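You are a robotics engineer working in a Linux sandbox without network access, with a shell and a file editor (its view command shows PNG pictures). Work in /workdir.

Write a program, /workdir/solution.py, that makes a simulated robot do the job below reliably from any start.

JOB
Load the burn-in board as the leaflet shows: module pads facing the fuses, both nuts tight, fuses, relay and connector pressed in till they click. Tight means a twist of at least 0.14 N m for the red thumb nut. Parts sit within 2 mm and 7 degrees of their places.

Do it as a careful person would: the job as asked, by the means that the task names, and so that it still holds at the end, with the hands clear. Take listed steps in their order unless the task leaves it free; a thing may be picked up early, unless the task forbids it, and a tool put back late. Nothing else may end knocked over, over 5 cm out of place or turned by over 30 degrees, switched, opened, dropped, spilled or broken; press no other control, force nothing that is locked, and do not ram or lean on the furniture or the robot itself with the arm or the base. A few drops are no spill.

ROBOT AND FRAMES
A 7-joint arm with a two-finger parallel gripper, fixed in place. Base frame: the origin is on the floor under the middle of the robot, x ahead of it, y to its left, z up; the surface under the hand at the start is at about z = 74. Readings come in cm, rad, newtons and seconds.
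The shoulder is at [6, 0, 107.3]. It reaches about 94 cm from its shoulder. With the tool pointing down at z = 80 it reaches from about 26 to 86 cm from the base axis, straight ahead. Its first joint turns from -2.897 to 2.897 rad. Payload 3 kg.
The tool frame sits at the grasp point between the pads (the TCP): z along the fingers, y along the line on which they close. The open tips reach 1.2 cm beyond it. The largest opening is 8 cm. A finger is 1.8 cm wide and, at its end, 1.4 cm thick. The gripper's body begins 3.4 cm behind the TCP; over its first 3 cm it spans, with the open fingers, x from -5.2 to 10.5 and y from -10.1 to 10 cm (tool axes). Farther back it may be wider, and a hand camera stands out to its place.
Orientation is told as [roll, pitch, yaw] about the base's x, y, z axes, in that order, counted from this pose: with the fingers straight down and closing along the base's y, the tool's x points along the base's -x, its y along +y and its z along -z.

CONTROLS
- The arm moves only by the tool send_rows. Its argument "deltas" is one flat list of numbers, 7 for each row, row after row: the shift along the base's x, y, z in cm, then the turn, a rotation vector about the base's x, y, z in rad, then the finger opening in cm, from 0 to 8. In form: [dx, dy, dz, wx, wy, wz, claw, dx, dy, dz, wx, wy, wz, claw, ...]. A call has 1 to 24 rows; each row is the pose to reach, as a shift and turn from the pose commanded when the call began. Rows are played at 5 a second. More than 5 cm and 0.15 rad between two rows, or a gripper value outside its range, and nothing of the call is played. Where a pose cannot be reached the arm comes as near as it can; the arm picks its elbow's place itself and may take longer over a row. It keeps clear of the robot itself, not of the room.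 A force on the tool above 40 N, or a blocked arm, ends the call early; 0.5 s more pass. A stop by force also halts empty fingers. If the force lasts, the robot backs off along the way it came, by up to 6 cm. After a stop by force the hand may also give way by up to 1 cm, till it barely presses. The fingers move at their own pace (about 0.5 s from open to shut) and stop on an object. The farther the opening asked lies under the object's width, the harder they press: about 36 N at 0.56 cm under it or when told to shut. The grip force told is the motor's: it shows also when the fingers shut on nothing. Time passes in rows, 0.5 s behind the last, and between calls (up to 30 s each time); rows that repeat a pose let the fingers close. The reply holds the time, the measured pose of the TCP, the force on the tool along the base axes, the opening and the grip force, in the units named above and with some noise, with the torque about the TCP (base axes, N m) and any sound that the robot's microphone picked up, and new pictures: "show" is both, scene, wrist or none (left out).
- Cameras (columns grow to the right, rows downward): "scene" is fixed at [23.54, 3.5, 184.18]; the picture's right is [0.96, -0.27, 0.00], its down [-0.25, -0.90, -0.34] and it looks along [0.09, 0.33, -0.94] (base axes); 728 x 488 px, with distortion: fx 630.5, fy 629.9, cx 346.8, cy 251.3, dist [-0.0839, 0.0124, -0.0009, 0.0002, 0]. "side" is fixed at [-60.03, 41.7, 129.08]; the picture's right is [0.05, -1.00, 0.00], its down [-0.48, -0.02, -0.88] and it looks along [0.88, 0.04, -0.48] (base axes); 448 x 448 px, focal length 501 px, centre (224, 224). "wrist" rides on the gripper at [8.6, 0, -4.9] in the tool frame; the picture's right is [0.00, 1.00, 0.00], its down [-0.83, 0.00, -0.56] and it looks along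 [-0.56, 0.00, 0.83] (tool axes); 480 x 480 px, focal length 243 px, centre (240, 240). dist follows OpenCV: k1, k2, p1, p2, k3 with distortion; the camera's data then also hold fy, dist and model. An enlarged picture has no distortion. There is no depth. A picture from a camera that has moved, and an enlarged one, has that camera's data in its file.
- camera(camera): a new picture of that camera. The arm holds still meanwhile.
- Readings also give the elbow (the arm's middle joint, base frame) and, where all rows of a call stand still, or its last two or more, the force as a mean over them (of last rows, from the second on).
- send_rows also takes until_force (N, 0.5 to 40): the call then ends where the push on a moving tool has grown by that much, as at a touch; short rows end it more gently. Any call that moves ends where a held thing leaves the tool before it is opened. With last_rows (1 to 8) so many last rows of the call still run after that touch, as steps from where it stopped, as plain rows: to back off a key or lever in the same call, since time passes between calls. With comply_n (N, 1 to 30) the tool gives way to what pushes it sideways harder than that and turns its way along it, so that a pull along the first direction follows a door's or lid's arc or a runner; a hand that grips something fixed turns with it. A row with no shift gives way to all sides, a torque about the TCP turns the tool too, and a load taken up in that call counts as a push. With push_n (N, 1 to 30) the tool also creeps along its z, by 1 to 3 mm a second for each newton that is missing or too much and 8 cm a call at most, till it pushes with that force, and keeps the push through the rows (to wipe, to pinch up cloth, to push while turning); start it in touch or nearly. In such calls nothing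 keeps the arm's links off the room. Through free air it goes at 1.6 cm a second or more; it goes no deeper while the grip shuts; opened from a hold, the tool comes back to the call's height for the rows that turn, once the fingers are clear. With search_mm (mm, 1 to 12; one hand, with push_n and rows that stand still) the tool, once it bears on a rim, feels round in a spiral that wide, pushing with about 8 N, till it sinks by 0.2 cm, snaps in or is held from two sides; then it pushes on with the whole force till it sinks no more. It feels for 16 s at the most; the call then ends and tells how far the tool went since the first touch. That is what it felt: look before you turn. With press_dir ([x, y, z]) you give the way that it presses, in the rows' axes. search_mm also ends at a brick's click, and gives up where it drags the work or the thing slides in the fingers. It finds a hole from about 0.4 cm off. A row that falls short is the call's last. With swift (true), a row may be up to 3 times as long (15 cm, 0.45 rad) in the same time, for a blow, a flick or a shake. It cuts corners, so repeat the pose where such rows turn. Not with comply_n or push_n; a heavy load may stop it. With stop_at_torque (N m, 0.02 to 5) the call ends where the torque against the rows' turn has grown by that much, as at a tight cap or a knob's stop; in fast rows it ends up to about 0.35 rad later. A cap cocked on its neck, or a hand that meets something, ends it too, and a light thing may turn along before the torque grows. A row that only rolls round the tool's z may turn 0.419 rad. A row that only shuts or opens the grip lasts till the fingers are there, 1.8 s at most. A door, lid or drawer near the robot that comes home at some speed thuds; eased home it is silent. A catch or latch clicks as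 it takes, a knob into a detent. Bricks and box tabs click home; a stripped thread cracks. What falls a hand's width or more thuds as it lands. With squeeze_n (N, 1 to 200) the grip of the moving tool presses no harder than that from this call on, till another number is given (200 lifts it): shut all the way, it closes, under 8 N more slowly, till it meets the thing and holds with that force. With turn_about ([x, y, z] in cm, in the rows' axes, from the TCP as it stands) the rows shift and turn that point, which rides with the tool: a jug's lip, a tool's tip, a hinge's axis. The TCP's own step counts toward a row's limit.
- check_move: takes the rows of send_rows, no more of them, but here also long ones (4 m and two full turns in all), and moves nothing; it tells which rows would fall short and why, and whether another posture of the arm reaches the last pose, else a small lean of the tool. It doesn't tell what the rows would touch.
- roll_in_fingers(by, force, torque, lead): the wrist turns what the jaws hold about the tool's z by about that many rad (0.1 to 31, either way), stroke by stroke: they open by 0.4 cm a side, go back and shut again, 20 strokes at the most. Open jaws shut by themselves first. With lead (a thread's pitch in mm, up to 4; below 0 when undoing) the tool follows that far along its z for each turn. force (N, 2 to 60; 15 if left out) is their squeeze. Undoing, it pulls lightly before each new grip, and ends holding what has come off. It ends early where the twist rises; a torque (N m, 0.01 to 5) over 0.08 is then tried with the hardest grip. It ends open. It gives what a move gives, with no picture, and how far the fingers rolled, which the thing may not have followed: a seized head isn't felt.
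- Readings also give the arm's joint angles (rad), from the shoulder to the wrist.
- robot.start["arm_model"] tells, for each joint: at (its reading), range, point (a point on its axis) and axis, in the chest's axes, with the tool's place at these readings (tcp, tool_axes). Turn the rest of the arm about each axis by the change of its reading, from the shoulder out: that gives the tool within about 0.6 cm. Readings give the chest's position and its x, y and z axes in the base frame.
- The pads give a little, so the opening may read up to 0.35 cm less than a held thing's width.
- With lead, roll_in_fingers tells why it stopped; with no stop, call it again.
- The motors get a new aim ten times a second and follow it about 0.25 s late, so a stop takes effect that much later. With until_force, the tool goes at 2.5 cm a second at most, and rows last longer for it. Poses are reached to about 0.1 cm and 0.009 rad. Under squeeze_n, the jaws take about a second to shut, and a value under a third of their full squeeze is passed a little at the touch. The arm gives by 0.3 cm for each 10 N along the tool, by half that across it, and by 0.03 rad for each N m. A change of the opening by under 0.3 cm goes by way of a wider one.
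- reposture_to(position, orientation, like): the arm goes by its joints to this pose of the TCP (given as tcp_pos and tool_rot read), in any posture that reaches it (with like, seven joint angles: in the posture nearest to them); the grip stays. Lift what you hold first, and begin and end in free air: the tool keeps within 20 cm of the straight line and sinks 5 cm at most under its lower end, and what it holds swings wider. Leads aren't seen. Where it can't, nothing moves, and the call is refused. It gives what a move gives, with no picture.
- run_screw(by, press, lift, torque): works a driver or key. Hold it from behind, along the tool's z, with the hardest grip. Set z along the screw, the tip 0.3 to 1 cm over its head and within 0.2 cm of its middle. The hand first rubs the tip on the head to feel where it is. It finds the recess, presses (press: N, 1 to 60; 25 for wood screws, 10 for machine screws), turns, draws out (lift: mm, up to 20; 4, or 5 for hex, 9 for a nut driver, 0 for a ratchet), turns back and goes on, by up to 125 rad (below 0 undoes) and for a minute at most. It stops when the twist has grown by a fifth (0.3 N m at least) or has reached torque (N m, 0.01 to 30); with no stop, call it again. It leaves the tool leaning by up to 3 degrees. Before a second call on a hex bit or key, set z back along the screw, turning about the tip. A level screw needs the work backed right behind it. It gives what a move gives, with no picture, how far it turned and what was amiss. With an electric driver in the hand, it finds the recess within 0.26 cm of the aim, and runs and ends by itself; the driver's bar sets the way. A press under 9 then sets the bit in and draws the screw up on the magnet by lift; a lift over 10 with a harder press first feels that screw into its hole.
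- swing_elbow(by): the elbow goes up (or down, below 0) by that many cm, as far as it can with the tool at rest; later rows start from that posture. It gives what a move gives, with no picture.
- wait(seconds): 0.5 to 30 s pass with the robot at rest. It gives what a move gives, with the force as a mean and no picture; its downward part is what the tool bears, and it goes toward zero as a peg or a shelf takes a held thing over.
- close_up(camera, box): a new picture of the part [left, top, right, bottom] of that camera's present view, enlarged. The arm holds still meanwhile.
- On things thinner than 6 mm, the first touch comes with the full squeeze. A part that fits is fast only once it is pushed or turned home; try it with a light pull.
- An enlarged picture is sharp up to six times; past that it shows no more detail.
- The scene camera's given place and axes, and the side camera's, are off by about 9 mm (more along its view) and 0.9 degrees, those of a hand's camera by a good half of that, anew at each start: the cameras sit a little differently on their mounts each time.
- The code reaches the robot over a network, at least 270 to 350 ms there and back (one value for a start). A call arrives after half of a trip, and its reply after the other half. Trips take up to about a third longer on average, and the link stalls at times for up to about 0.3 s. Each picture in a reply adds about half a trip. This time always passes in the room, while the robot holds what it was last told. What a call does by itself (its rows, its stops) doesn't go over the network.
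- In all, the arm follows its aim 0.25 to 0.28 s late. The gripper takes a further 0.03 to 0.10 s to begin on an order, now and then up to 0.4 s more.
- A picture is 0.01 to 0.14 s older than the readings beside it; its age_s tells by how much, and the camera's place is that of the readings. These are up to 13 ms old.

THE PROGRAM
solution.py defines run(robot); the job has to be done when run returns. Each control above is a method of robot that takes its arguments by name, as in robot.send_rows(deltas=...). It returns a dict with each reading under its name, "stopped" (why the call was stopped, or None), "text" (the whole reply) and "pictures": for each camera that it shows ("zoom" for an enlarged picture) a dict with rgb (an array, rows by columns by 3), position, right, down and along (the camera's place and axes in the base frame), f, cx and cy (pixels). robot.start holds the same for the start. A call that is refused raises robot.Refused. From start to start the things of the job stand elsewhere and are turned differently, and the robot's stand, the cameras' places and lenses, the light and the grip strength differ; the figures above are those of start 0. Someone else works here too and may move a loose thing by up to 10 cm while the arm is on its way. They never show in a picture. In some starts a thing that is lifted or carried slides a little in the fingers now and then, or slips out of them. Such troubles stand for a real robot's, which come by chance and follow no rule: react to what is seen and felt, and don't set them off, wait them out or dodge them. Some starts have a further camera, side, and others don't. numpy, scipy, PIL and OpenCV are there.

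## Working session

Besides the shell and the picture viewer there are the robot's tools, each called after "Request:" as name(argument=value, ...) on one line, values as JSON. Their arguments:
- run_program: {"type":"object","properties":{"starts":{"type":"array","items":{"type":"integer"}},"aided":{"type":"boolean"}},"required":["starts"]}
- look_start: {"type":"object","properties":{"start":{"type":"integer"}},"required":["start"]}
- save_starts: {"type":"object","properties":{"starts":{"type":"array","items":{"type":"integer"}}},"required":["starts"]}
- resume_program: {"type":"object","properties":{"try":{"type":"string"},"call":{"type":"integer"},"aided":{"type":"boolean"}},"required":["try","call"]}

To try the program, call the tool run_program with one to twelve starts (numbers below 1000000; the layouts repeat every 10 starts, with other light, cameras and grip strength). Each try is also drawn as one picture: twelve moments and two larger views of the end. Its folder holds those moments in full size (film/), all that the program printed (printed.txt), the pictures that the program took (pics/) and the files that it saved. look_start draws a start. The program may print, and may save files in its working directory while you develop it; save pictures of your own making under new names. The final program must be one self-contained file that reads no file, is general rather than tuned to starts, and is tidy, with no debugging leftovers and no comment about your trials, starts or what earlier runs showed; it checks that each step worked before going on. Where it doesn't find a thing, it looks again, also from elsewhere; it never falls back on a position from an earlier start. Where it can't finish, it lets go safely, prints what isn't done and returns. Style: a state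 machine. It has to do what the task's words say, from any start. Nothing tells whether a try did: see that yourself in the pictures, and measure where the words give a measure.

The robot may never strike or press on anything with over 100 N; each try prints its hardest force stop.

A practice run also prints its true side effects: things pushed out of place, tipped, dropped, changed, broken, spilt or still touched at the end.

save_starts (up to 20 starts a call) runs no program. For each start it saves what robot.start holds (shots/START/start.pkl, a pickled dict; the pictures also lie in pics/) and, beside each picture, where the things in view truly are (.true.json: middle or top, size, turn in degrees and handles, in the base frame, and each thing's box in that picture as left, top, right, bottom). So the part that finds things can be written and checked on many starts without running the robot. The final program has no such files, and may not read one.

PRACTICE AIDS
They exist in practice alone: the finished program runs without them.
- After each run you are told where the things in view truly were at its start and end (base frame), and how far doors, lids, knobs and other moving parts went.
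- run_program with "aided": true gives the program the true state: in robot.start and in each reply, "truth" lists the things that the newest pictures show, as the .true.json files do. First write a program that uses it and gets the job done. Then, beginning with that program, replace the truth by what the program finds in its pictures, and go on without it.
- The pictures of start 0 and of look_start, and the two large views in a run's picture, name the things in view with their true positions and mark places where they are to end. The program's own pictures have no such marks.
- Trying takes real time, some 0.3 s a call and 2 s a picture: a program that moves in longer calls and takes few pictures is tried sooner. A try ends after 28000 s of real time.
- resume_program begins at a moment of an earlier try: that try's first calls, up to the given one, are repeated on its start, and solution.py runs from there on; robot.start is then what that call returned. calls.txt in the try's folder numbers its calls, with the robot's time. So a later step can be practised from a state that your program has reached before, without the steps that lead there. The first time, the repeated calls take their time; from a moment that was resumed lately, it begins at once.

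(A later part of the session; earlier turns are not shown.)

```bash
cd /workdir && cat src/35_world.py src/40_arm.py
```

```text
# --------------------------------------------------------------------------------------- world

TABLE_COLOUR = np.array([128, 143, 150])


def white_balance(view, board):
    """The gains that give the table before and behind the board its usual colour."""
    spots = np.array([(x, y, -BOARD_HEIGHT) for x in range(-12, 13) for y in (-16, -14, -12, 11, 13)])
    return TABLE_COLOUR / np.maximum(np.median(view.sample(view.project(board @ spots)[None])[0], axis=0), 30)


class Terrain:
    """How high the things stand over each spot of the table."""

    CELL = 0.1
    CORNER, SIZE = np.array([-75, -35]), np.array([1500, 800])

    def __init__(self, table, things, heights=None):
        self.table = table
        self.heights = np.zeros(self.SIZE, np.float32) if heights is None else heights.copy()
        self.widened = {}
        for shape, pose in things:
            self._add(shape, table.inv @ pose)

    def _cells(self, points):
        return np.clip(np.round((points[..., :2] - self.CORNER) / self.CELL).astype(int), 0, self.SIZE - 1)

    def _add(self, shape, pose):
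        for index, corners in enumerate(shape.corners):
            cells = self._cells(pose @ corners)
            (x0, y0), (x1, y1) = cells.min(0), cells.max(0) + 1
            spots = np.moveaxis(np.mgrid[x0:x1, y0:y1], 0, -1) * self.CELL + self.CORNER
            origins = pose.inv @ np.concatenate([spots, np.full((*spots.shape[:2], 1), 100)], -1)
            patch = self.heights[x0:x1, y0:y1]
            np.maximum(patch, 100 - shape.entry(index, origins, -pose.rot[2]), out=patch)

    def heights_within(self, margin):
        if margin not in self.widened:
            size = 2 * round(margin / self.CELL) + 1
            around = cv2.getStructuringElement(cv2.MORPH_ELLIPSE if margin < 1 else cv2.MORPH_RECT, (size, size))
            self.widened[margin] = cv2.dilate(self.heights, around)
        return self.widened[margin]

    def intrusion(self, points, margin):
        """How far the points would have to rise to lie over all that is within margin of them."""
        local = self.table.inv @ points
        return float((self.heights_within(margin)[tuple(self._cells(local).T)] - local[:, 2]).max())

    def floor(self, point):
        """The point on the surface that a small part would rest on there."""
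        x, y = self._cells(self.table.inv @ point)
        patch = self.heights[max(x - 8, 0):x + 9, max(y - 8, 0):y + 9]
        return np.r_[point[:2], self.table.pos[2] + np.median(patch)]


class Part:
    """One of the parts: where it is, whether it is set in, and how often it has given trouble."""

    def __init__(self, kind, pose):
        self.kind, self.pose = kind, pose
        self.installed, self.troubles = False, 0

    @property
    def middle(self):
        return self.pose @ self.kind.shape.middle


class World:
    """All that is known to be on the table."""

    def __init__(self, board):
        self.board = self.laid_board = board
        self.table = board.raised(-BOARD_HEIGHT)
        self.fixtures = {shape: board @ usual for shape, _, usual in FIXTURES}
        self.clutter, self.parts, self.refuted = [], [], []
        self.ground = self.lay_ground()

    def lay_ground(self):
        self.laid_board = self.board
        return Terrain(self.table, [(BOARD, self.board), *self.fixtures.items()])

    def things(self, but=None):
        parts = [(part.kind.shape, part.pose) for part in self.parts if part is not but]
        return [(BOARD, self.board), *self.fixtures.items(), *parts]

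    def terrain(self, but=None):
        parts = [(part.kind.shape, part.pose) for part in self.parts if part is not but]
        return Terrain(self.table, parts + self.clutter, self.ground.heights)

    def loose(self, kind=None):
        return [part for part in self.parts if not part.installed and kind in (None, part.kind)]

    def missing(self, kind):
        return kind.count - sum(part.kind is kind for part in self.parts)

    def move_board(self, board):
        """Take a new pose for the board, and for all that is set into it."""
        for part in self.parts:
            if part.installed:
                part.pose = board @ self.board.inv @ part.pose
        self.board = board
        if np.abs(self.laid_board.step_to(board) * (1, 1, 1, 10, 10, 10)).max() > 0.08:
            self.ground = self.lay_ground()

    def track_board(self, view, start=None):
        """Follow the board, which slides a little as it is worked on; tells whether it was seen."""
        start = start or self.board
        others = [(part.kind.shape, start @ self.board.inv @ part.pose if part.installed else part.pose)
                  for part in self.parts]
        board, share = fit([view], BOARD, start, SLIDING, (0.5, 0.3, 0.15, 0.1, 0.07), others)
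        self.share = share
        if share > 0.5:
            self.move_board(board)
        return share > 0.5

    def find_board(self, view):
        """Place the board anew from a picture of all of it; tells whether it was seen."""
        guesses = [self.board.nudged(np.r_[0, 0, 0, 0, 0, yaw]) for yaw in np.arange(-30, 31, 3) * DEG]
        return self.track_board(view) or self.track_board(view, search(view, BOARD, guesses, 12)[0][1])

    def find_fixtures(self, views):
        """Place the trays and the leaflet; tells whether all were seen."""
        shares = []
        for shape, mark, usual in FIXTURES:
            guesses = [(self.board @ usual).nudged(np.r_[0, 0, 0, 0, 0, yaw]) for yaw in np.arange(-24, 25, 2) * DEG]
            starts = [self.fixtures[shape], *(search(view, mark, guesses, 14)[0][1] for view in views if view.wide)]
            fits = [fit(views, shape, start, SLIDING, (2, 1, 0.5, 0.25, 0.12)) for start in starts]
            self.fixtures[shape], share = max(fits, key=lambda result: result[1])
            shares.append(share)
        self.ground = self.lay_ground()
        return min(shares) > 0.3

    def unexplained(self, view, colours):
        """For each colour the patches of it in a view that none of the known things accounts for."""
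        middle = view.at_height(view.size / 2, self.table.pos[2] + 1)
        scale = view.scale(middle)
        plan = Plan(view, middle, min(0.7 * view.size[0] / scale, 60), min(scale, 10), self.things())
        return {colour: blobs(plan, colour) for colour in colours}

    def best_poses(self, kind, rests, view, point, slack, count, known):
        """The few best (score, pose) of a part resting near a point, each in another rest or yaw."""
        floor = self.ground.floor(point)
        step = min(15 * DEG, 0.7 / kind.shape.radius)
        guesses = [kind.resting(turn(EZ * yaw) @ rest, floor) for rest in rests for yaw in kind.yaws(rest, step)]
        best = []
        for score, pose in search(view, kind.shape, guesses, slack, known):
            if all(kind.difference(pose, other)[1] > 0.5 for _, other in best):
                best.append((score, pose))
                if len(best) == count:
                    break
        return best

    def put_down(self, kind, pose):
        """The pose moved up or down onto the surface under it."""
        return kind.resting(pose.rot, self.ground.floor(pose @ kind.shape.middle))

    def sightings(self, view, kinds, rests, freedom):
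        """(merit, part) for each way to explain a patch of colour in a view as a missing part."""
        kinds = [kind for kind in kinds if self.missing(kind) and view.wide == (kind is PLATE)]
        patches = self.unexplained(view, {cue for kind in kinds for cue in kind.cues}) if kinds else {}
        known = self.things()
        for kind in kinds:
            radius, tried = kind.shape.radius, []
            for patch in (patch for cue in kind.cues for patch in patches[cue]):
                if not (radius ** 2 / 14 < patch.area < 8 * radius ** 2 and view.shows(view.project(patch.middle), 15)
                        and all(np.linalg.norm(patch.middle - other) > 0.6 * radius for other in tried)):
                    continue
                tried.append(patch.middle)
                poses = self.best_poses(kind, kind.rests[:rests], view, patch.middle, 0.8 + 0.5 * radius, 3, known)
                for score, pose in poses:
                    if score > max(0.5 * kind.contrast, 0.8 * poses[0][0]):
                        pose, share = fit([view], kind.shape, self.put_down(kind, pose), freedom,
                                          (0.5, 0.25, 0.12), known)
                        part = Part(kind, pose)
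                        doubt = sum(old.kind is kind and self.overlap(part, old) for old in self.refuted)
                        yield score * share / kind.contrast * 0.75 ** doubt, part

    def find_parts(self, views):
        """Add the missing parts that the views show: first those that plainly rest as usual."""
        for kinds, rests, freedom, least in (([PLATE], 1, FREE, 0.3), (KINDS, 1, SLIDING, 0.62),
                                             (KINDS, None, SLIDING, 0.5), (KINDS, None, ROCKING, 0.35)):
            found = [sighting for view in views for sighting in self.sightings(view, kinds, rests, freedom)]
            for merit, part in sorted(found, key=lambda sighting: -sighting[0]):
                if merit > least and self.missing(part.kind) and not any(self.overlap(part, old) for old in self.parts):
                    if part.kind is PLATE:
                        part.pose = fit(views, PLATE.shape, part.pose, FREE, (1, 0.5, 0.25, 0.12), self.things())[0]
                    self.parts.append(part)

    def locate(self, part, views):
        """Place a part exactly from close views in two directions; tells whether it is there."""
        kind, others = part.kind, self.things(but=part)
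        rests = kind.rests[:1 if kind is PLATE else None]
        starts = [self.put_down(kind, pose) for _, pose in self.best_poses(kind, rests, views[0], part.middle, 2.5, 4, others)]
        fits = [fit(views, kind.shape, start, FREE, (0.6, 0.4, 0.25, 0.15, 0.1), others) for start in (part.pose, *starts)]
        pose, share = max(fits, key=lambda result: result[1])
        part.share = share
        if share < 0.45:
            return False
        pose = kind.squared(pose, self.board.rot[:, 0])
        ups = [(same.rot.T @ rest[2]) for rest in kind.rests for same in kind.symmetries]
        up = pose.rot @ max(ups, key=lambda up: up @ pose.rot[2])
        resting = self.put_down(kind, pose.swung(align(up, EZ), pose @ kind.shape.middle))
        shift, angle = kind.difference(pose, resting)
        part.snap = f"{shift:.2f} {angle:.3f}"
        if shift < 0.12 and angle * kind.shape.radius < 0.12:
            pose = fit(views, kind.shape, resting, SLIDING, (0.12, 0.07), others)[0]
        part.pose = kind.squared(pose, self.board.rot[:, 0])
        return True

    def locate_in_hand(self, part, view):
        """Place a held part exactly, allowing for its having slid; tells whether it was seen."""
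        shape, others, axes = part.kind.shape, self.things(but=part), view.tool.rot.T
        sliding = np.block([[axes, np.zeros((3, 3))], [np.zeros(3), axes[1]]])
        level = np.r_[sliding[[0, 1, 3]], FREE[5:]] if part.kind is PLATE else sliding[[0, 1, 3]]
        pose, share = fit([view], shape, part.pose, level, (0.25, 0.15, 0.1, 0.06), others)
        if share < 0.45 or part.kind.difference(pose, part.pose)[0] > 0.13:
            starts = [part.pose.swung(turn(axes[1] * angle), view.tool.pos).shifted(axes[0] * x + axes[2] * z)
                      for x, z, angle in ((0, 0, 0), (0, 0.5, 0), (0.5, 0, 0), (-0.5, 0, 0), (0, 0, 0.3), (0, 0, -0.3))]
            fits = [fit([view], shape, start, sliding, (0.5, 0.3, 0.2, 0.1, 0.06), others) for start in starts]
            pose, share = max(fits, key=lambda result: result[1])
        part.share, part.snap = share, f"{(axes @ (pose @ shape.middle - part.middle)).round(2)} {(axes @ part.pose.step_to(pose)[3:]).round(3)}"
        if share > 0.4:
            part.pose = pose
        return share > 0.4

    @staticmethod
    def overlap(a, b):
        if np.linalg.norm(a.middle - b.middle) > a.kind.shape.radius + b.kind.shape.radius:
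            return False
        a, b = sorted((a, b), key=lambda part: part.kind.shape.radius)
        return np.mean(b.kind.shape.distance(b.pose.inv @ a.pose @ a.kind.points) < 0.15) > 0.2

    def find_clutter(self, views):
        """Keep the fingers off whatever else is brightly coloured, such as leads."""
        self.clutter = []
        for view in (view for view in views if not view.wide):
            for patches in self.unexplained(view, PAINTS).values():
                for patch in (patch for patch in patches if patch.area > 1.5):
                    shape = Shape(box("", 0, 0, *(patch.size + 0.6), -1, 0.3))
                    self.clutter.append((shape, flat_pose(*patch.middle, patch.yaw)))


# ----------------------------------------------------------------------------------------- arm

TOOL_DOWN = np.diag([-1.0, 1.0, -1.0])
CAMERA = Pose((8.6, 0, -4.96), np.array([(0, 1, 0), (-0.8268, 0, -0.5625), (-0.5625, 0, 0.8268)]).T)
CAMERA_FOCAL, CAMERA_SIZE = 242.6, 480
ROW_SHIFT, ROW_TURN, ROWS_A_CALL = 4.5, 0.14, 20
TWIST_MIDDLE = 0.785  # the middle of the last joint's range, as a yaw counted from the arm's own heading


def tool_rotation(yaw, lean=(0, 0, 0)):
    return turn(lean) @ turn(EZ * yaw) @ TOOL_DOWN


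def lean_and_yaw(rot):
    lean = align(-EZ, rot[:, 2])
    return turn_vector(lean), heading((lean.T @ rot @ TOOL_DOWN)[:, 0])


def nearest_turn(angle, near):
    return near + (angle - near + np.pi) % (2 * np.pi) - np.pi


class Waypoint(namedtuple("Waypoint", "pos lean yaw")):
    """A tool pose whose yaw keeps count of whole turns, so that the last joint stays in its range."""

    def at_least(self, z):
        return self._replace(pos=np.r_[self.pos[:2], max(self.pos[2], z)])


def rows_through(waypoints):
    """Poses a row apart along straight lines between waypoints, with a pause at each."""
    poses = []
    for start, end in zip(waypoints, waypoints[1:]):
        shift, lean, yaw = (b - a for a, b in zip(start, end))
        count = int(np.ceil(max(np.linalg.norm(shift) / ROW_SHIFT, (np.linalg.norm(lean) + abs(yaw)) / ROW_TURN) - 1e-3))
        poses += [Pose(start.pos + shift * t, tool_rotation(start.yaw + yaw * t, start.lean + lean * t))
                  for t in np.minimum(np.arange(1, count + 2) / max(count, 1), 1)] if count else []
    return poses


class Kinematics:
    """The arm's joints, to tell beforehand whether and how a pose can be reached."""

    def __init__(self, start):
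        model = start["arm_model"]
        chest = Pose(start["chest position"], np.array(start["chest axes"]).T)
        self.zero, self.limits = np.array(model["at"]), np.array(model["range"])
        self.points, self.axes = chest @ model["point"], unit(np.array(model["axis"]) @ chest.rot.T)
        self.tool = chest @ Pose(model["tcp"], np.array(model["tool_axes"]).T)
        self.shoulder = self.points[0]

    def forward(self, joints):
        """The tool's pose, and a point on and the direction of each joint's axis."""
        moved, points, axes = Pose(), [], []
        for angle, point, axis in zip(joints - self.zero, self.points, self.axes):
            points.append(moved @ point)
            axes.append(moved.rot @ axis)
            rot = turn(axis * angle)
            moved = moved @ Pose(point - rot @ point, rot)
        return moved @ self.tool, np.array(points), np.array(axes)

    def azimuth(self, point):
        return heading(point - self.shoulder)

    def distance(self, point):
        return float(np.linalg.norm((point - self.shoulder)[:2]))

    @staticmethod
    def flipped(joints):
        return abs(joints[4]) > np.pi / 2

    def solve(self, pose, flipped=False):
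        """Joint angles for a pose, clear of the limits, with the wrist as usual or turned over; or None."""
        azimuth = self.azimuth(pose.pos - 20 * pose.rot[:, 2])
        twist = lean_and_yaw(pose.rot)[1] - azimuth
        seeds = [[azimuth, 0.5, 0, 2.0, 0, 0.6, -nearest_turn(twist, TWIST_MIDDLE)]]
        if flipped:
            seeds = [[azimuth + 1.2 * swing, 0.9 * abs(swing), -swing, 2.5, -2.3 * np.sign(swing), 0.7,
                      -nearest_turn(twist - 2.4 * np.sign(swing), TWIST_MIDDLE)] for swing in (0.7, -0.7, 1.1, -1.1)]
        found = [self._descend(pose, seed) for seed in seeds]
        found = [joints for joints in found if joints is not None and self.flipped(joints) == flipped]
        return min(found, key=lambda joints: max(abs(joints[4]), 2.55) + 0.1 * abs(joints[2]), default=None)

    def _descend(self, pose, joints):
        low, high = self.limits[:, 0] + 0.1, self.limits[:, 1] - 0.1
        joints = np.clip(joints, low, high)
        weight = np.array([1, 1, 1, 30, 30, 30])
        for _ in range(25):
            tool, points, axes = self.forward(joints)
            error = tool.step_to(pose) * weight
            if np.linalg.norm(error) < 0.05:
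                return joints
            ease = np.array([1, 1, 0.3, 1, 1, 1, 1]) * np.where((joints <= low) | (joints >= high), 0.05, 1)
            slopes = np.c_[np.cross(axes, tool.pos - points), axes].T * weight[:, None] * ease
            step = ease * (slopes.T @ np.linalg.solve(slopes @ slopes.T + 2 * np.eye(6), error))
            joints = np.clip(joints + step / max(1, np.abs(step).max() / 0.4), low, high)
        return None


class Arm:
    """Moves and pictures, in absolute poses."""

    def __init__(self, robot):
        self.robot = robot
        self.reading = robot.start
        self.kinematics = Kinematics(robot.start)
        self.mount, self.gain = Pose(), 1.0
        self.bias, self.biases = np.zeros(3), []
        self.aim = self.pose
        self.opening = min(self.width, 8.0)
        self.heard = ""

    @property
    def pose(self):
        rot = Rotation.from_euler("xyz", self.reading["tool_rot"]).as_matrix()
        return Pose(self.reading["tcp_pos"] + self.bias, rot @ TOOL_DOWN)

    @property
    def joints(self):
        return np.array(self.reading["joint angles"])

    @property
    def width(self):
        return self.reading["width"]

    @property
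    def force(self):
        return np.array(self.reading.get("mean force", self.reading["ft_force"]))

    def call(self, control, **arguments):
        """Run a control that leaves the tool at a place of its own choosing."""
        self.reading = getattr(self.robot, control)(**arguments)
        self.aim = self.pose
        self.heard += str(self.reading.get("sound", ""))
        return self.reading

    def play(self, poses, **options):
        """Send poses as rows; gives the reason for a stop, or None."""
        for first in range(0, len(poses), ROWS_A_CALL):
            rows = poses[first:first + ROWS_A_CALL]
            deltas = [float(value) for pose in rows for value in (*self.aim.step_to(pose), self.opening)]
            self.call("send_rows", deltas=deltas, **options)
            if self.reading["stopped"]:
                return self.reading["stopped"]
            if "push_n" not in options:
                self.aim = rows[-1]
        return None

    def line(self, goal, pace=ROW_SHIFT, **options):
        """Go straight from the commanded pose to a goal, by `pace` cm a row."""
        step = self.aim.step_to(goal)
        count = int(max(np.linalg.norm(step[:3]) / pace, np.linalg.norm(step[3:]) / ROW_TURN)) + 1
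        return self.play([self.aim.nudged(step * row / count) for row in range(1, count + 1)], **options)

    def shift(self, height, pace=ROW_SHIFT, **options):
        return self.line(self.aim.raised(height), pace, **options)

    def through(self, waypoints):
        """Go through free air by way of waypoints."""
        stopped = self.play(rows_through(waypoints))
        lag = self.aim.step_to(self.pose)
        self.aim = self.aim.nudged(lag * (0.3 if np.linalg.norm(lag[:3]) < 1 else 1))
        return stopped

    def waypoint(self, pose, joints):
        """A pose as a waypoint, with the yaw on the turn that these joint angles give it."""
        lean, yaw = lean_and_yaw(pose.rot)
        return Waypoint(pose.pos, lean, nearest_turn(yaw, self.kinematics.azimuth(pose.pos) - joints[6]))

    def reposture(self, pose, joints):
        angles = Rotation.from_matrix(pose.rot @ TOOL_DOWN).as_euler("xyz")
        return self.call("reposture_to", position=pose.pos.tolist(), orientation=angles.tolist(), like=joints.tolist())

    def settle(self, goal, tolerance, tries=4):
        """Work off the joints' stiction until the tool stands over the goal."""
        for _ in range(tries):
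            error = self.pose.step_to(goal)
            twisted = np.linalg.norm(error[3:]) > 0.009
            if np.linalg.norm(error[:2]) < tolerance and abs(error[2]) < 3 * tolerance and not twisted:
                break
            self.play([self.aim.nudged(error * np.repeat([0.7, 0.7 * twisted], 3))])

    def grip(self, opening):
        self.opening = float(np.clip(opening, 0, 8))
        return self.play([self.aim])

    def look(self, point=None, half=None):
        """A picture from the hand, enlarged to show `half` cm to each side of a point."""
        if point is None:
            picture = self.robot.camera(camera="wrist")["pictures"]["wrist"]
        else:
            local = (self.pose @ CAMERA @ self.mount).inv @ point
            scale = CAMERA_FOCAL / max(local[2], 3.0)
            size = np.clip(half * scale, CAMERA_SIZE / 12, CAMERA_SIZE / 2)
            middle = np.clip(CAMERA_SIZE / 2 + local[:2] * scale, size, CAMERA_SIZE - size)
            corners = [float(value) for value in (*(middle - size), *(middle + size))]
            picture = self.robot.close_up(camera="wrist", box=corners)["pictures"]["zoom"]
        view = View(picture, self.mount, self.gain)
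        view.tool = view.told @ CAMERA.inv
        view.blockers = [(fingers(self.width), view.tool)]
        # The tool's reading is a little off from the camera's, by which all things are placed.
        self.biases.append(view.tool.pos - self.reading["tcp_pos"])
        self.bias = np.median(self.biases, axis=0)
        return view
```

```bash
cd /workdir && cat src/45_plan.py
```

```text
# ------------------------------------------------------------------------------------ planning

PLAY = 0.7  # how much wider than a part the fingers open
MAX_LEAN = 62 * DEG
STAGING_MIDDLE, STAGING_HALF = (0, -3), (48, 14)  # the part of the table to lay things down on
DEAD_END = 20  # the cost of laying a part down where it will have to be moved once more
HAND = np.concatenate([
    Shape(box("", 0, 0, 4.0, 20.4, -5.0, -3.4), box("", 0, 0, 6.4, 20.6, -10, -5.0), box("", -4.4, 0, 2.4, 7, -8.4, -4.5),
          box("", 6, 0, 7, 3, -10, -8), rod("", 0, 0, 10, -26, -10)).surface(1.0),
    CAMERA @ Shape(box("", 0, 0.58, 2.5, 2.75, -3.6, -0.9)).surface(0.7)])
WRIST = unit(Shape(box("", 0, 0, 2, 2, -1, 1)).surface(0.5)) * 7

# Ways to bear on a hold: the room kept round the fingers, their shift along the tool's x, and a cost.
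STANCES = [(margin, shift, extra + 0.6 * abs(shift))
           for margin, extra in ((0.35, 0), (0.15, 1)) for shift in (0, 0.3, -0.3, 0.6, -0.6, 0.9, -0.9)]

# The tool's pose in the part's frame, what it bears on, where the part is to go, and the wrist's posture there.
Move = namedtuple("Move", "grasp hold target flipped cost")


@lru_cache(maxsize=None)
def finger_points(*widths):
    return np.concatenate([fingers(width).surface(0.3) for width in widths])


@lru_cache(maxsize=None)
def approaches(kind):
    """All the holds and tool orientations, in the part's frame, that a kind of part can be taken with."""
    pairs = [(hold, turn(hold.axis * angle) @ np.c_[hold.across, closing, np.cross(hold.across, closing)])
             for hold in kind.holds for closing in (hold.axis, -hold.axis) for angle in np.arange(0, 360, 3) * DEG]
    return [hold for hold, _ in pairs], np.array([rot for _, rot in pairs])


def weakness(hold, grasp):
    """A cost for the pads bearing on too little of the part."""
    cover = hold.cover(grasp)
    if hold.round:
        return np.inf if cover < 0.55 else 0
    return np.inf if cover * hold.area < 0.08 else max(0.35 / (cover * hold.area) - 0.5, 0)


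class Planner:
    """Chooses grasps, viewpoints and routes that the arm reaches and that touch nothing."""

    def __init__(self, kinematics, terrain):
        self.kinematics, self.terrain = kinematics, terrain
        self.solved = {}

    def joints(self, tool, flipped=False):
        """The joint angles that reach a tool pose with the wrist clear of everything, or None."""
        key = (*np.round(tool.pos / 1.5), *np.round(tool.rot[:, 1:].ravel() * 30), flipped)
        if key not in self.solved:
            joints = self.kinematics.solve(tool, flipped)
            if joints is not None and self.terrain.intrusion(WRIST + self.kinematics.forward(joints)[1][4], 2) > 0:
                joints = None
            self.solved[key] = joints
        return self.solved[key]

    def reaches(self, tool, flipped=False):
        """Whether the arm can come straight down to a pose."""
        return all(self.joints(tool.raised(height), flipped) is not None for height in (0, 4.5, 9))

    def headroom(self, tool, margin, cargo=()):
        """How far the hand, at any opening, and what it carries stay over the things below."""
        points = np.concatenate([HAND, finger_points(0, 3, 6, 8)[::3], np.reshape(cargo, (-1, 3))])
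        return -self.terrain.intrusion(tool @ points, margin)

    def vantage(self, point, poses):
        """The first of some poses that is free and in reach, swung about a point as far as needed."""
        axis = unit(np.cross(point - self.kinematics.shoulder, EZ)) * np.sign(self.kinematics.distance(point) - 45)
        for yaw in (0, 0.7, -0.7, 1.5, -1.5, 2.3, -2.3, np.pi):
            for lean in (0, 10, 20, 30, 42):
                for pose in poses:
                    pose = pose.swung(turn(axis * lean * DEG) @ turn(EZ * yaw), point)
                    if self.headroom(pose, 0.8) > 1.5 and self.joints(pose) is not None:
                        return pose
        return None

    def backed_off(self, kind, hold, grasp, pose, margin):
        """A grasp drawn up along the pads till the hand is clear with the part at a pose."""
        tool = pose @ grasp
        lift = max(self.terrain.intrusion(tool @ finger_points(hold.width, hold.width + PLAY), margin) + kind.clearance,
                   self.terrain.intrusion(tool @ HAND, 0.8) + 0.4, 0)
        up = pose.rot[2] - grasp.rot[:, 1] * (pose.rot[2] @ grasp.rot[:, 1])
        return grasp.shifted(up * lift / (up @ up))

    def options(self, kind, pose, targets, facing, max_lean):
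        """(cost, approach, target, stance) numbers for a move, cheapest first, before any check for room."""
        holds, rots = approaches(kind)
        ups = np.array([target.rot[2] for target, _ in targets])
        homeward = np.array([unit((self.kinematics.shoulder - target.pos) * (1, 1, 0)) @ target.rot for target, _ in targets])
        pick = np.arccos(np.clip(-rots[:, :, 2] @ pose.rot[2], -1, 1))[:, None]
        place = np.arccos(np.clip(-rots[:, :, 2] @ ups.T, -1, 1))
        costs = (np.array([hold.cost for hold in holds]) + 0.15 * (1 - rots[:, :, 0] @ (facing @ pose.rot)))[:, None]
        costs = costs + pick + 1.3 * place + 0.1 * (1 - rots[:, :, 0] @ homeward.T) + [cost for _, cost in targets]
        costs[(pick > MAX_LEAN) | (place > max_lean)] = np.inf
        costs = costs[..., None] + [stance[2] for stance in STANCES]
        order = np.flatnonzero(np.isfinite(costs))
        order = order[np.argsort(costs.flat[order])]
        return zip(costs.flat[order], *np.unravel_index(order, costs.shape))

    def plan(self, kind, pose, targets, facing, install):
        """The best move of a part to one of some (pose, cost) targets, or None.

        `facing` is the direction in which the tool's x had best point at the pick.
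        """
        holds, rots = approaches(kind)
        best, picks = None, {}
        for cost, approach, number, stance in self.options(kind, pose, targets, facing,
                                                           kind.max_lean if install else MAX_LEAN):
            limit = best.cost - 0.05 if best else np.inf
            if cost >= limit:
                break
            hold, target = holds[approach], targets[number][0]
            if (approach, stance) not in picks:
                picks[approach, stance] = self.pick(kind, hold, rots[approach], pose, *STANCES[stance][:2])
            grasp, weak = picks[approach, stance]
            if cost + weak >= limit:
                continue
            grasp = self.backed_off(kind, hold, grasp, target, 0.15)
            cost += weakness(hold, grasp)
            for flipped in (False, True) if install and kind.max_lean >= MAX_LEAN else (False,):
                if cost + 2 * flipped < limit and self.reaches(target @ grasp, flipped):
                    if self.backed_off(kind, hold, grasp, pose, 0.15).step_to(grasp)[:3] @ pose.rot[2] > -0.02:
                        best = Move(grasp, hold, target, flipped, cost + 2 * flipped)
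                    break
        return best

    def pick(self, kind, hold, rot, pose, margin, shift):
        """The deepest grasp from one direction on a part where it lies, and a cost for its weakness."""
        grasp = self.backed_off(kind, hold, Pose(hold.centre + rot @ (shift, 0, PAD / 2 - TIP), rot), pose, margin)
        weak = weakness(hold, grasp)
        return grasp, weak if weak < np.inf and self.reaches(pose @ grasp) else np.inf

    def spots(self):
        """A few places on the table, roomy and in easy reach, to lay a part down on."""
        table, step = self.terrain.table, 5
        room = cv2.distanceTransform(np.uint8(self.terrain.heights < 0.05), cv2.DIST_L2, 3)[::step, ::step]
        flat = np.moveaxis(np.indices(room.shape), 0, -1) * step * Terrain.CELL + Terrain.CORNER
        points = table @ np.dstack([flat, np.zeros(room.shape)])
        reach = np.linalg.norm((points - self.kinematics.shoulder)[..., :2], axis=-1)
        merit = np.minimum(room * Terrain.CELL, 5.5) - 0.08 * np.abs(reach - 50) - 0.01 * np.abs(flat[..., 0])
        merit[(np.abs(flat - STAGING_MIDDLE) > STAGING_HALF).any(-1) | (room * Terrain.CELL < 3)] = -np.inf
        for _ in range(3):
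            best = np.unravel_index(merit.argmax(), merit.shape)
            if merit[best] > -np.inf:
                yield points[best]
            merit[np.linalg.norm(flat - flat[best], axis=-1) < 12] = -np.inf

    def staging(self, kind, pose, slots, facing):
        """A move that lays a part down where it can be taken better, if possible so as to go in from there."""
        for rest in kind.rests:
            fallback = None
            for spot in self.spots():
                targets = []
                for yaw in kind.yaws(rest, 30 * DEG):
                    staged = kind.resting(self.terrain.table.rot @ turn(EZ * yaw) @ rest, spot)
                    onward = self.plan(kind, staged, slots, facing, True)
                    targets += [(staged @ same, onward.cost if onward else DEAD_END) for same in kind.symmetries]
                move = self.plan(kind, pose, targets, facing, False)
                if move and move.cost < DEAD_END:
                    return move
                fallback = fallback or move
            if fallback:
                return fallback
        return None

    def route(self, start, goal, cargo):
        """Waypoints between two: up as far as needed, across clear of the leaflet and the arm's base, and down."""
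        table, shoulder, found = self.terrain.table, self.kinematics.shoulder, []
        middle = Waypoint(*((a + b) / 2 for a, b in zip(start, goal)))
        depth = (table.inv @ middle.pos)[1]
        least = min(40, np.linalg.norm(start.pos - goal.pos))
        for shift in {0, np.clip(depth + 2, 0, 12), np.clip(depth + 12, 0, 25)}:
            via = middle.pos - shift * table.rot[:, 1]
            via += unit((via - shoulder) * (1, 1, 0)) * max(least - self.kinematics.distance(via), 0)
            path = [start, goal] if np.allclose(via, middle.pos) else [start, middle._replace(pos=via), goal]
            needed = [(pose.pos[2], 1.2 - self.headroom(pose, 2, cargo)) for pose in rows_through(path)]
            cruise = max((z + lift for z, lift in needed if lift > 0), default=0)
            path = [start, *(point.at_least(cruise) for point in path), goal]
            found.append((len(rows_through(path)), shift, path))
        return min(found)[2]
```

```bash
cd /workdir && cat src/50_job.py; cat dev/hook.py dev/build.py dev/lg.sh dev/st.py
```

```text
# ----------------------------------------------------------------------------------------- job

# Stations for the hand camera: its place in the board's frame, and the hand's yaw, pitch and roll.
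OVERVIEW = ((0, -13, 43), 0, 0.2, 0)
CALIBRATION = [((0, 0, 30), 0, 0.55, 0), ((-14, -3, 24), -1.4, 0, 0), ((-16, -14, 28), 0, 0, 0),
               ((0, -10, 26), 0, 0, -0.5), ((0, -9, 17), 0, 0, 0), ((0, -10, 26), 0, 0, 0.5),
               ((16, -14, 28), 0, 0, 0), ((14, -3, 24), 1.4, 0, 0)]
# Where a part is to lie in the tool's frame for the first and for the second of its close-ups.
CLOSE_UPS = [[(7, 0, 11), (4, 7, 11), (4, -7, 11)], [(0, 0, 6), (0, 0, 10)]]
NUT_TORQUE, NUT_LEAD = 0.22, 1.0
TRIES_A_STEP = 10


class Setback(Exception):
    """Something has not worked; the job goes on by freeing the hand and looking again."""


class Job:
    """The state machine: each state is a method that acts and returns the next state."""

    def __init__(self, robot):
        self.arm = Arm(robot)
        self.world = self.planner = None
        self.done = {}  # the parts that are set in, by the slot's name
        self.slot = self.part = self.move = self.seat = None
        self.held = None  # the pose, in the tool's frame, of the part in the hand
        self.installing = False
        self.tries = self.surveys = 0

    def run(self, state):
        while state:
            try:
                state = state()
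            except (Setback, self.arm.robot.Refused) as setback:
                print(f"{self.slot.name if self.slot else 'setting up'}: {setback}")
                self.tries += 1
                state = self.recover if self.tries < 2 * TRIES_A_STEP else self.finish

    # ---- getting about

    def replan(self, but=None):
        self.planner = Planner(self.arm.kinematics, self.world.terrain(but))

    def check(self, stopped):
        if stopped:
            raise Setback(stopped)

    def travel(self, goal, flipped=False):
        """Take the tool through free air to a pose."""
        arm, joints = self.arm, self.planner.joints(goal, flipped)
        if joints is None:
            raise Setback("out of reach")
        if arm.kinematics.flipped(arm.joints):
            self.check(arm.shift(max(self.world.board.pos[2] + 22 - arm.aim.pos[2], 0)))
            arm.reposture(self.turning_place, arm.kinematics.solve(self.turning_place))
        if flipped:
            self.travel(self.turning_place)
            arm.reposture(goal.raised(18), joints)
            self.check(arm.through([arm.waypoint(pose, joints) for pose in (arm.aim, goal)]))
        else:
            cargo = () if self.held is None else self.held @ self.part.kind.points
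            start, end = arm.waypoint(arm.aim, arm.joints), arm.waypoint(goal, joints)
            self.check(arm.through(self.planner.route(start, end, cargo)))
        if np.abs(arm.pose.step_to(goal) * (1, 1, 1, 15, 15, 15)).max() > 1.2:
            raise Setback("the arm fell short")

    @property
    def turning_place(self):
        """A pose in free air before the board, for turning the wrist over."""
        return Pose(self.world.board @ (0, -6, 26), tool_rotation(heading(self.world.board.rot[:, 1])))

    def view_from(self, point, poses):
        pose = self.planner.vantage(point, poses)
        if pose is None:
            raise Setback("no place to look from")
        self.travel(pose)

    def go_to_station(self, eye, yaw, pitch, roll, subject=(0, 0, 0)):
        board = self.world.board
        rot = tool_rotation(heading(board.rot[:, 1]) + yaw) @ turn((roll, pitch, 0))
        self.arm.opening = 8.0
        self.view_from(board @ subject, [Pose(board @ eye - rot @ CAMERA.pos, rot)])

    # ---- states: finding things

    def find_board(self):
        """Find the board roughly, in the scene picture or else by looking round from the hand."""
        score, board = spot_board(View(self.arm.robot.camera(camera="scene")["pictures"]["scene"]))
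        guesses = [board] if score > 0.2 else []
        guesses += [flat_pose(6 + 50 * np.cos(azimuth), 50 * np.sin(azimuth), TABLE_GUESS + 8, azimuth - np.pi / 2)
                    for azimuth in (0, 0.8, -0.8, 1.6, -1.6)]
        for guess in guesses:
            self.world = World(guess)
            self.replan()
            self.go_to_station(*OVERVIEW)
            view = self.arm.look()
            score, board = spot_board(view)
            if score > 0.3:
                self.world = World(board)
                self.arm.gain = self.arm.gain * white_balance(view, board)
                return self.calibrate
        raise Setback("the board is not in sight")

    def calibrate(self):
        """Work out how the hand camera sits, from views of the board."""
        self.replan()
        views = []
        for station in CALIBRATION:
            self.go_to_station(*station)
            views.append(self.arm.look(self.world.board.pos, 16))
        result = calibrate(views, self.world.board)
        if result is None:
            raise Setback("the camera could not be calibrated")
        self.arm.mount, self.world = result[0], World(result[1])
        return self.survey

    def survey(self):
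        """Look over the whole table, each time from other places, and find all that is loose."""
        world, arm, round_ = self.world, self.arm, self.surveys
        self.surveys += 1
        self.replan()
        self.go_to_station(*OVERVIEW)
        views = [arm.look()]
        if not world.find_board(views[0]):
            raise Setback("the board is not where it was")
        for x in (-28, 28):
            aside = (0, 9, -9)[round_ % 3]
            self.go_to_station((x + aside, -7, 45 - abs(aside)), aside * 0.04, 0.25, 0, (x, 0, 0))
            views.append(arm.look())
            views += [arm.look(world.board @ (x + dx, y, -1), 18) for dx in (-14, 14) for y in (-12, 13)]
        if not world.find_fixtures(views):
            raise Setback("a tray or the leaflet is not in sight")
        world.parts = [part for part in world.parts if part.installed]
        world.find_parts(views)
        world.find_clutter(views)
        return self.choose

    def look_nearby(self):
        """Look for a part round the place where it was last seen."""
        place = self.world.ground.floor(self.part.middle)
        if self.part in self.world.parts:
            self.world.parts.remove(self.part)
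        self.replan()
        self.arm.opening = 8.0
        rot = tool_rotation(self.arm.kinematics.azimuth(place))
        self.view_from(place, [Pose(place - rot @ (0, 0, 28), rot)])
        self.world.find_parts([self.arm.look(), self.arm.look(place, 14)])
        return self.choose

    # ---- states: one part after the other

    def targets(self):
        """The poses that the part may have in its slot."""
        seat = self.world.board @ self.slot.pose
        if self.slot.kind is HOOD:
            module = self.done[self.slot.name.replace("hood", "module")]
            seat = Pose(np.r_[(module.pose @ (LENS, 0, 2))[:2], seat.pos[2]], seat.rot)
        return [(seat @ same, 0) for same in self.slot.kind.symmetries]

    def plan(self, part, staging):
        """The best move for a part straight into the slot, or else, if allowed, to a better place."""
        self.replan(but=part)
        facing = self.arm.aim.rot[:, 0]
        move = self.planner.plan(part.kind, part.pose, self.targets(), facing, True)
        self.installing = move is not None
        return move or staging and self.planner.staging(part.kind, part.pose, self.targets(), facing)

    def choose(self):
        """Take the leaflet's next step, and the part that is easiest to get for it."""
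        slot = next((slot for slot in STEPS if slot.name not in self.done), None)
        if slot is not self.slot:
            self.slot, self.tries = slot, 0
        if slot is None or self.tries >= TRIES_A_STEP:
            return self.finish
        choices = []
        for part in self.world.loose(slot.kind):
            move = self.plan(part, staging=False)
            choices.append(((move.cost if move else 10) + 3 * part.troubles, len(choices), part, move))
            if choices[-1][0] < 0.5:
                break
        if not choices:
            self.tries += 1
            return self.survey
        self.part, self.move = min(choices)[2:]
        return self.inspect

    def inspect(self):
        """Place the part exactly from two close-ups, and plan its move."""
        part, arm = self.part, self.arm
        yaw = lean_and_yaw((part.pose @ self.move.grasp).rot)[1] if self.move else arm.kinematics.azimuth(part.middle)
        rot, radius = tool_rotation(yaw), part.kind.shape.radius
        self.replan()
        arm.opening = 8.0
        views = []
        for offsets in CLOSE_UPS:
            self.view_from(part.middle, [Pose(part.middle - rot @ (offset + EZ * (radius - 1.5)), rot) for offset in offsets])
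            views.append(arm.look(part.middle, radius + 2))
        if not self.world.locate(part, views):
            self.world.refuted.append(part)
            raise Setback("the part is not where it was seen")
        self.move = self.plan(part, staging=True)
        if not self.move:
            raise Setback("no room to take the part")
        self.seat = self.world.board.inv @ self.move.target
        return self.pick

    def pick(self):
        """Come down round the part, close on it and lift it."""
        arm, part, hold = self.arm, self.part, self.move.hold
        goal = part.pose @ self.move.grasp
        above = goal.raised((part.pose @ part.kind.points)[:, 2].max() + 0.8
                            - (goal @ finger_points(hold.width))[:, 2].min())
        self.replan()
        arm.opening = hold.width + PLAY
        self.travel(above.raised(1.5))
        self.check(arm.line(above, 1.0))
        arm.settle(above, 0.08)
        arm.shift(goal.pos[2] + 0.3 - arm.pose.pos[2], 0.5, until_force=4)
        if not arm.reading["stopped"]:
            arm.shift(goal.pos[2] - arm.pose.pos[2] - 0.05, 0.2, until_force=3)
        if arm.pose.pos[2] - goal.pos[2] > 0.25:
            raise Setback("the fingers came down on something")
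        arm.grip(0)
        if not -0.45 < arm.width - hold.width < 0.2:
            raise Setback(f"the fingers closed to {arm.width:.2f} cm, not on the part")
        held = arm.pose.inv @ part.pose
        held = held.swung(align(held.rot @ hold.axis, EY * np.sign(held.rot[1] @ hold.axis)), held @ hold.centre)
        self.held = held.shifted(-EY * (held @ hold.centre)[1])
        self.replan(but=part)
        self.check(arm.shift(2.0, 0.7))
        return self.carry if self.installing else self.lay_down

    def lay_down(self):
        """Lay the part down at a better place."""
        arm, part = self.arm, self.part
        goal = self.move.target @ self.held.inv
        self.travel(goal.raised(3))
        self.check(arm.shift(goal.pos[2] + 0.8 - arm.pose.pos[2], 0.7))
        arm.shift(-1.3, 0.2, until_force=2)
        self.let_go()
        self.tries += 0.5
        return self.choose

    def let_go(self):
        arm = self.arm
        self.part.pose, self.held = arm.pose @ self.held, None
        arm.grip(self.move.hold.width + PLAY)
        self.check(arm.shift(1.5, 0.5))
        self.check(arm.shift(4))

    def carry(self):
        """Bring the part over its slot, and see how it sits in the hand and where the board is."""
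        arm, world, part = self.arm, self.world, self.part
        self.travel(self.seated.raised(self.slot.depth + 3), self.move.flipped)
        self.check(arm.shift(-1.5, 0.8))
        view = arm.look(arm.pose @ self.held @ part.kind.shape.middle, 5.5)
        part.pose = view.tool @ self.held
        if not world.locate_in_hand(part, view):
            raise Setback("the part does not sit well in the fingers")
        self.held = view.tool.inv @ part.pose
        if not world.track_board(view):
            raise Setback("the board is not where it was")
        return self.insert

    @property
    def seated(self):
        """The tool's pose with the held part in its slot."""
        return self.world.board @ self.seat @ self.held.inv

    def insert(self):
        """Lower the part into its slot, feeling for the mouth if it does not go straight in."""
        arm, slot, seated = self.arm, self.slot, self.seated
        mouth = seated.raised(slot.depth + 0.3)
        arm.line(arm.aim.nudged(arm.pose.step_to(mouth)), 0.5, until_force=5)
        arm.settle(mouth, 0.04)
        arm.shift(seated.pos[2] - 0.2 - arm.pose.pos[2], 0.2, until_force=5)
        if slot.kind is NUT:
            return self.tighten
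        if arm.pose.pos[2] - seated.pos[2] > 0.6 * slot.depth:
            arm.play([arm.aim] * 4, push_n=8, search_mm=4, press_dir=[0, 0, -1])
        if arm.pose.pos[2] - seated.pos[2] > 0.6 * slot.depth:
            raise Setback("the part does not go in")
        self.let_go()
        return self.verify

    def tighten(self):
        """Run the nut down its stud till it is tight."""
        for _ in range(6):
            reading = self.arm.call("roll_in_fingers", by=31, lead=NUT_LEAD, torque=NUT_TORQUE)
            if reading["stopped"]:
                break
        self.let_go()
        return self.verify

    def verify(self):
        """See that the part sits in its slot."""
        world, part = self.world, self.part
        view = self.arm.look(part.middle, max(part.kind.shape.radius, 5.5))
        world.track_board(view)
        seat = world.board @ self.seat
        part.pose, share = fit([view], part.kind.shape, seat, SLIDING, others=world.things(but=part))
        part.snap = f"{(seat.step_to(part.pose)[:3] @ world.board.rot).round(2)}"
        part.share = share
        part.installed = True
        self.done[self.slot.name] = part
        return self.choose

    # ---- states: clearing up

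    def recover(self):
        """Free the hand and look again."""
        return self.finish

    def finish(self):
        """Draw the hand away and tell what is not done."""
        self.arm.shift(5)
        for slot in STEPS:
            if slot.name not in self.done:
                print(f"not done: {slot.name}")


def run(robot):
    job = Job(robot)
    job.run(job.find_board)
import pickle,time,io,base64,traceback,builtins,zlib
_G={id(o):(n,) for n,o in list(globals().items()) if isinstance(o,(Shape,Kind))}
for _i,_k in enumerate(KINDS):
    _G[id(_k)]=('K',_i); _G[id(_k.shape)]=('KS',_i)
    for _j,_h in enumerate(_k.holds): _G[id(_h)]=('H',_i,_j)
for _i,_s in enumerate(STEPS): _G[id(_s)]=('S',_i)
def _back(t):
    return KINDS[t[1]] if t[0]=='K' else KINDS[t[1]].shape if t[0]=='KS' else KINDS[t[1]].holds[t[2]] if t[0]=='H' else STEPS[t[1]] if t[0]=='S' else globals()[t[0]]
class _P(pickle.Pickler):
    def persistent_id(s,o):
        if isinstance(o,type) and globals().get(o.__name__) is o: return (o.__name__,)
        if isinstance(o,(Terrain,Planner)) or o is _S.get('robot',0): return ('_NONE',)
        return _G.get(id(o))
    def reducer_override(s,o):
        if isinstance(o,tuple) and hasattr(o,'_fields'): return type(o),tuple(o)
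        if type(o).__name__ in('Pose','Part','World','Arm','Job','Kinematics','Shape','Move') and not isinstance(o,type):
            d=dict(o.__dict__)
            if isinstance(o,Arm): d['reading']={k:v for k,v in d['reading'].items() if k not in('pictures','arm_model')}
            return object.__new__,(type(o),),d
        return NotImplemented
class _U(pickle.Unpickler):
    def persistent_load(s,t): return _back(t)
_NONE=None; _S={'n':0,'pics':0}; _LOG=[]; _ST=[]
def _dumps(o):
    b=io.BytesIO(); _P(b,4).dump(o); return b.getvalue()
def _loads(b): return _U(io.BytesIO(b)).load()
def log(*a): _LOG.append(' '.join(str(x) for x in a))
class _Robot:
    def __init__(s,r): s._r=r; s.start=r.start; s.Refused=r.Refused
    def __getattr__(s,name):
        def f(**k):
            job=_S.get('job'); opts={a:(np.round(b,2).tolist() if not isinstance(b,str) else b) for a,b in k.items() if a not in('deltas','box','camera')}
            try: r=getattr(s._r,name)(**k)
            except s._r.Refused as e:
                log('   REFUSED',name,opts,e); raise
            _S['n']+=1
            if name in('camera','close_up'):
                _S['pics']+=1; _ST.append(('pic',_S['n'],_S['pics'],_S.get('state'),_dumps(job))); log(f"   {_S['n']} pic {_S['pics']}")
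            elif 'tcp_pos' in r and job:
                B=job.world.board if job.world else Pose(); d=np.reshape(k.get('deltas',[0]*7),(-1,7))
                extra={a:b for a,b in r.items() if a not in('stopped','clock','tcp_pos','tool_rot','ft_force','ft_torque','width','finger_force','joint angles','elbow','chest position','chest axes','text','pictures','mean force','truth') and not a.startswith(('joints allow','stopped in'))}
                log(f"   {_S['n']} t{r['clock']:.0f}",name if name!='send_rows' else f"r{len(d)} {(d[-1,:3]@B.rot).round(2).tolist()}",opts or '','->',('err '+str(((r['tcp_pos']+job.arm.bias-job.seated.pos)@B.rot).round(2).tolist()) if _S['state'] in('insert','tighten') and job.held is not None else (B.inv@(r['tcp_pos']+job.arm.bias)).round(2).tolist()),'F',(np.array(r.get('mean force',r['ft_force']))@B.rot).round(1).tolist(),'w',r['width'],(r['stopped'] or '').replace('the force on the tool changed by as much as was asked','TOUCH')[:150].split('; the commanded')[0],extra or '')
            return r
        return f
def _wrap(name):
    f=getattr(Job,name)
    def g(self):
        _S['state']=name; _ST.append(('state',_S['n'],_S['pics'],name,_dumps(self))); t=time.process_time()
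        log(f"== {name} @{_S['n']} {self.slot.name if self.slot else ''}")
        if STOP(self,name): return None
        try: return f(self)
        except Setback as e: log('   SETBACK',e); raise
        finally:
            B=self.world.board if self.world else Pose(); p=self.part
            if name in('inspect','verify','carry') and p: log('   part',(B.inv@p.middle).round(2).tolist(),'tilt',round(tilt(p.pose.rot)/DEG,1),'share',round(getattr(p,'share',0),2),getattr(p,'snap',''),*(('board',round(getattr(self.world,'share',0),2),((B.pos-self.world.table.pos)@B.rot)[:2].round(2)) if name!='inspect' else ()))
            if name=='inspect' and self.move:
                m=self.move; log('   move',self.installing,'cost',round(m.cost,2),'lean',[round(angle_between((q@m.grasp).rot[:,2],-EZ)/DEG) for q in (p.pose,m.target)],'area',round(m.hold.cover(m.grasp)*m.hold.area,2),'flip',m.flipped,'tool',(B.inv@p.pose@m.grasp).pos.round(2).tolist(),(B.inv@m.target@m.grasp).pos.round(2).tolist())
            if name=='survey': log('   missing',[k.name for k in KINDS if self.world.missing(k)],'mount',Pose().step_to(self.arm.mount).round(4),'board',B.pos.round(2),round(heading(B.rot[:,0])/DEG,2),'bias',self.arm.bias.round(3))
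            if time.process_time()-t>4: log('   cpu',round(time.process_time()-t,1))
    g.__name__=name; setattr(Job,name,g)
def STOP(job,name): return False
RESUME=None
def PREP(job): pass
_STATES='find_board calibrate survey look_nearby choose inspect pick lay_down carry insert tighten press verify recover put_back review finish nudge clear_way'.split()
def run(robot):
    for n in _STATES:
        if hasattr(Job,n): _wrap(n)
    rob=_S['robot']=_Robot(robot); t0=time.time()
    if RESUME:
        _S['n'],name,b=RESUME; job=_loads(zlib.decompress(base64.b64decode(b))); job.arm.robot=rob
        if job.world and 'table' not in job.world.__dict__: job.world.table=job.world.board.raised(-BOARD_HEIGHT)
        if job.world: job.world.ground=job.world.lay_ground(); job.replan(job.part if job.held is not None else None)
        state=getattr(job,name)
    else: job=Job(rob); state=job.find_board
    _S['job']=job
    try:
        state=PREP(job) or state; job.run(state)
    except Exception: log(traceback.format_exc()); print(traceback.format_exc()[-1200:])
    print('real',round(time.time()-t0),'sim',job.arm.reading['clock'],'calls',_S['n'],'pics',_S['pics'],'done',len(job.done))
    open('log.txt','w').write('\n'.join(_LOG)+'\n'); pickle.dump(_ST,open('states.pkl','wb'))
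"""build.py [dev] [stop=EXPR] [resume=RUN:CALL] [extra.py ...]"""
import sys,glob,pickle,zlib,base64
s=''.join(open(f).read().strip('\n')+'\n\n\n' for f in sorted(glob.glob('/workdir/src/*.py'))).rstrip()+'\n'
if sys.argv[1:]: s+='\n\n'+open('/workdir/dev/hook.py').read()
for f in sys.argv[1:]:
    if f.startswith('stop='): s+=f'\ndef STOP(job,name): return {f[5:]}\n'
    elif f.startswith('resume='):
        r,c=f[7:].split(':')[:2]; d=glob.glob(f'/workdir/runs/{r}*')[0]; L=[e for e in pickle.load(open(d+'/states.pkl','rb')) if e[0]=='state' and e[1]==int(c)]
        e=([e for e in L if e[3]==f[7:].split(':')[-1]] or L)[0]; print(d,e[3])
        s+=f'\nRESUME=({e[1]},{e[3]!r},{base64.b64encode(zlib.compress(e[4]))!r})\n'
    elif f!='dev': s+='\n\n'+open(f).read()
compile(s,'solution.py','exec'); open('/workdir/solution.py','w').write(s)
#!/bin/bash
# lg.sh RUN [states regex] : the log with call details only for these states
awk -v re="^== (${2:-insert|tighten|press|lay_down|recover})" '/^== /{show=($0~re); if($0!~/^== (choose|carry|verify)/||show)print; next} / pic [0-9]+$/{next} show||/^   (part|move|SETBACK|REFUSED|missing|cpu)|^[A-Z]|^  File/{print}' /workdir/runs/$1*/log.txt | sed "s/{'until_force': \([0-9.]*\)}/u\1/; s/stopped in row [0-9]*: //; s/, /,/g" | cut -c1-${3:-170}
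from common import *
import json
from PIL import Image
exec(open('/workdir/dev/hook.py').read(),globals())
def rdir(run): return glob.glob(f'/workdir/runs/{run}*')[0]
def entries(run): return pickle.load(open(rdir(run)+'/states.pkl','rb'))
def revive(e,full=True):
    j=_loads(e[4])
    if j.world and 'table' not in j.world.__dict__: j.world.table=j.world.board.raised(-BOARD_HEIGHT)
    if j.world and full: j.world.ground=j.world.lay_ground(); j.replan()
    return j
def state(run,call,name=None): return revive([e for e in entries(run) if e[0]=='state' and e[1]==call and name in(None,e[3])][0])
def pics(run,names=None,full=False):
    """(entry, job, view) for each picture"""
    F=[f for f in sorted(glob.glob(rdir(run)+'/pics/*.json')) if '/000_' not in f and 'true' not in f]; E=[e for e in entries(run) if e[0]=='pic']
    for e,f in zip(E,F[len(F)-len(E):]):
        if names and e[3] not in names: continue
        j=revive(e,full); d=json.load(open(f)); d['rgb']=np.array(Image.open(f[:-5]+'.png').convert('RGB'))
        v=View(d,j.arm.mount,j.arm.gain); v.tool=v.told@CAMERA.inv; v.blockers=[(fingers(j.arm.width),v.tool)]; yield e,j,v
```

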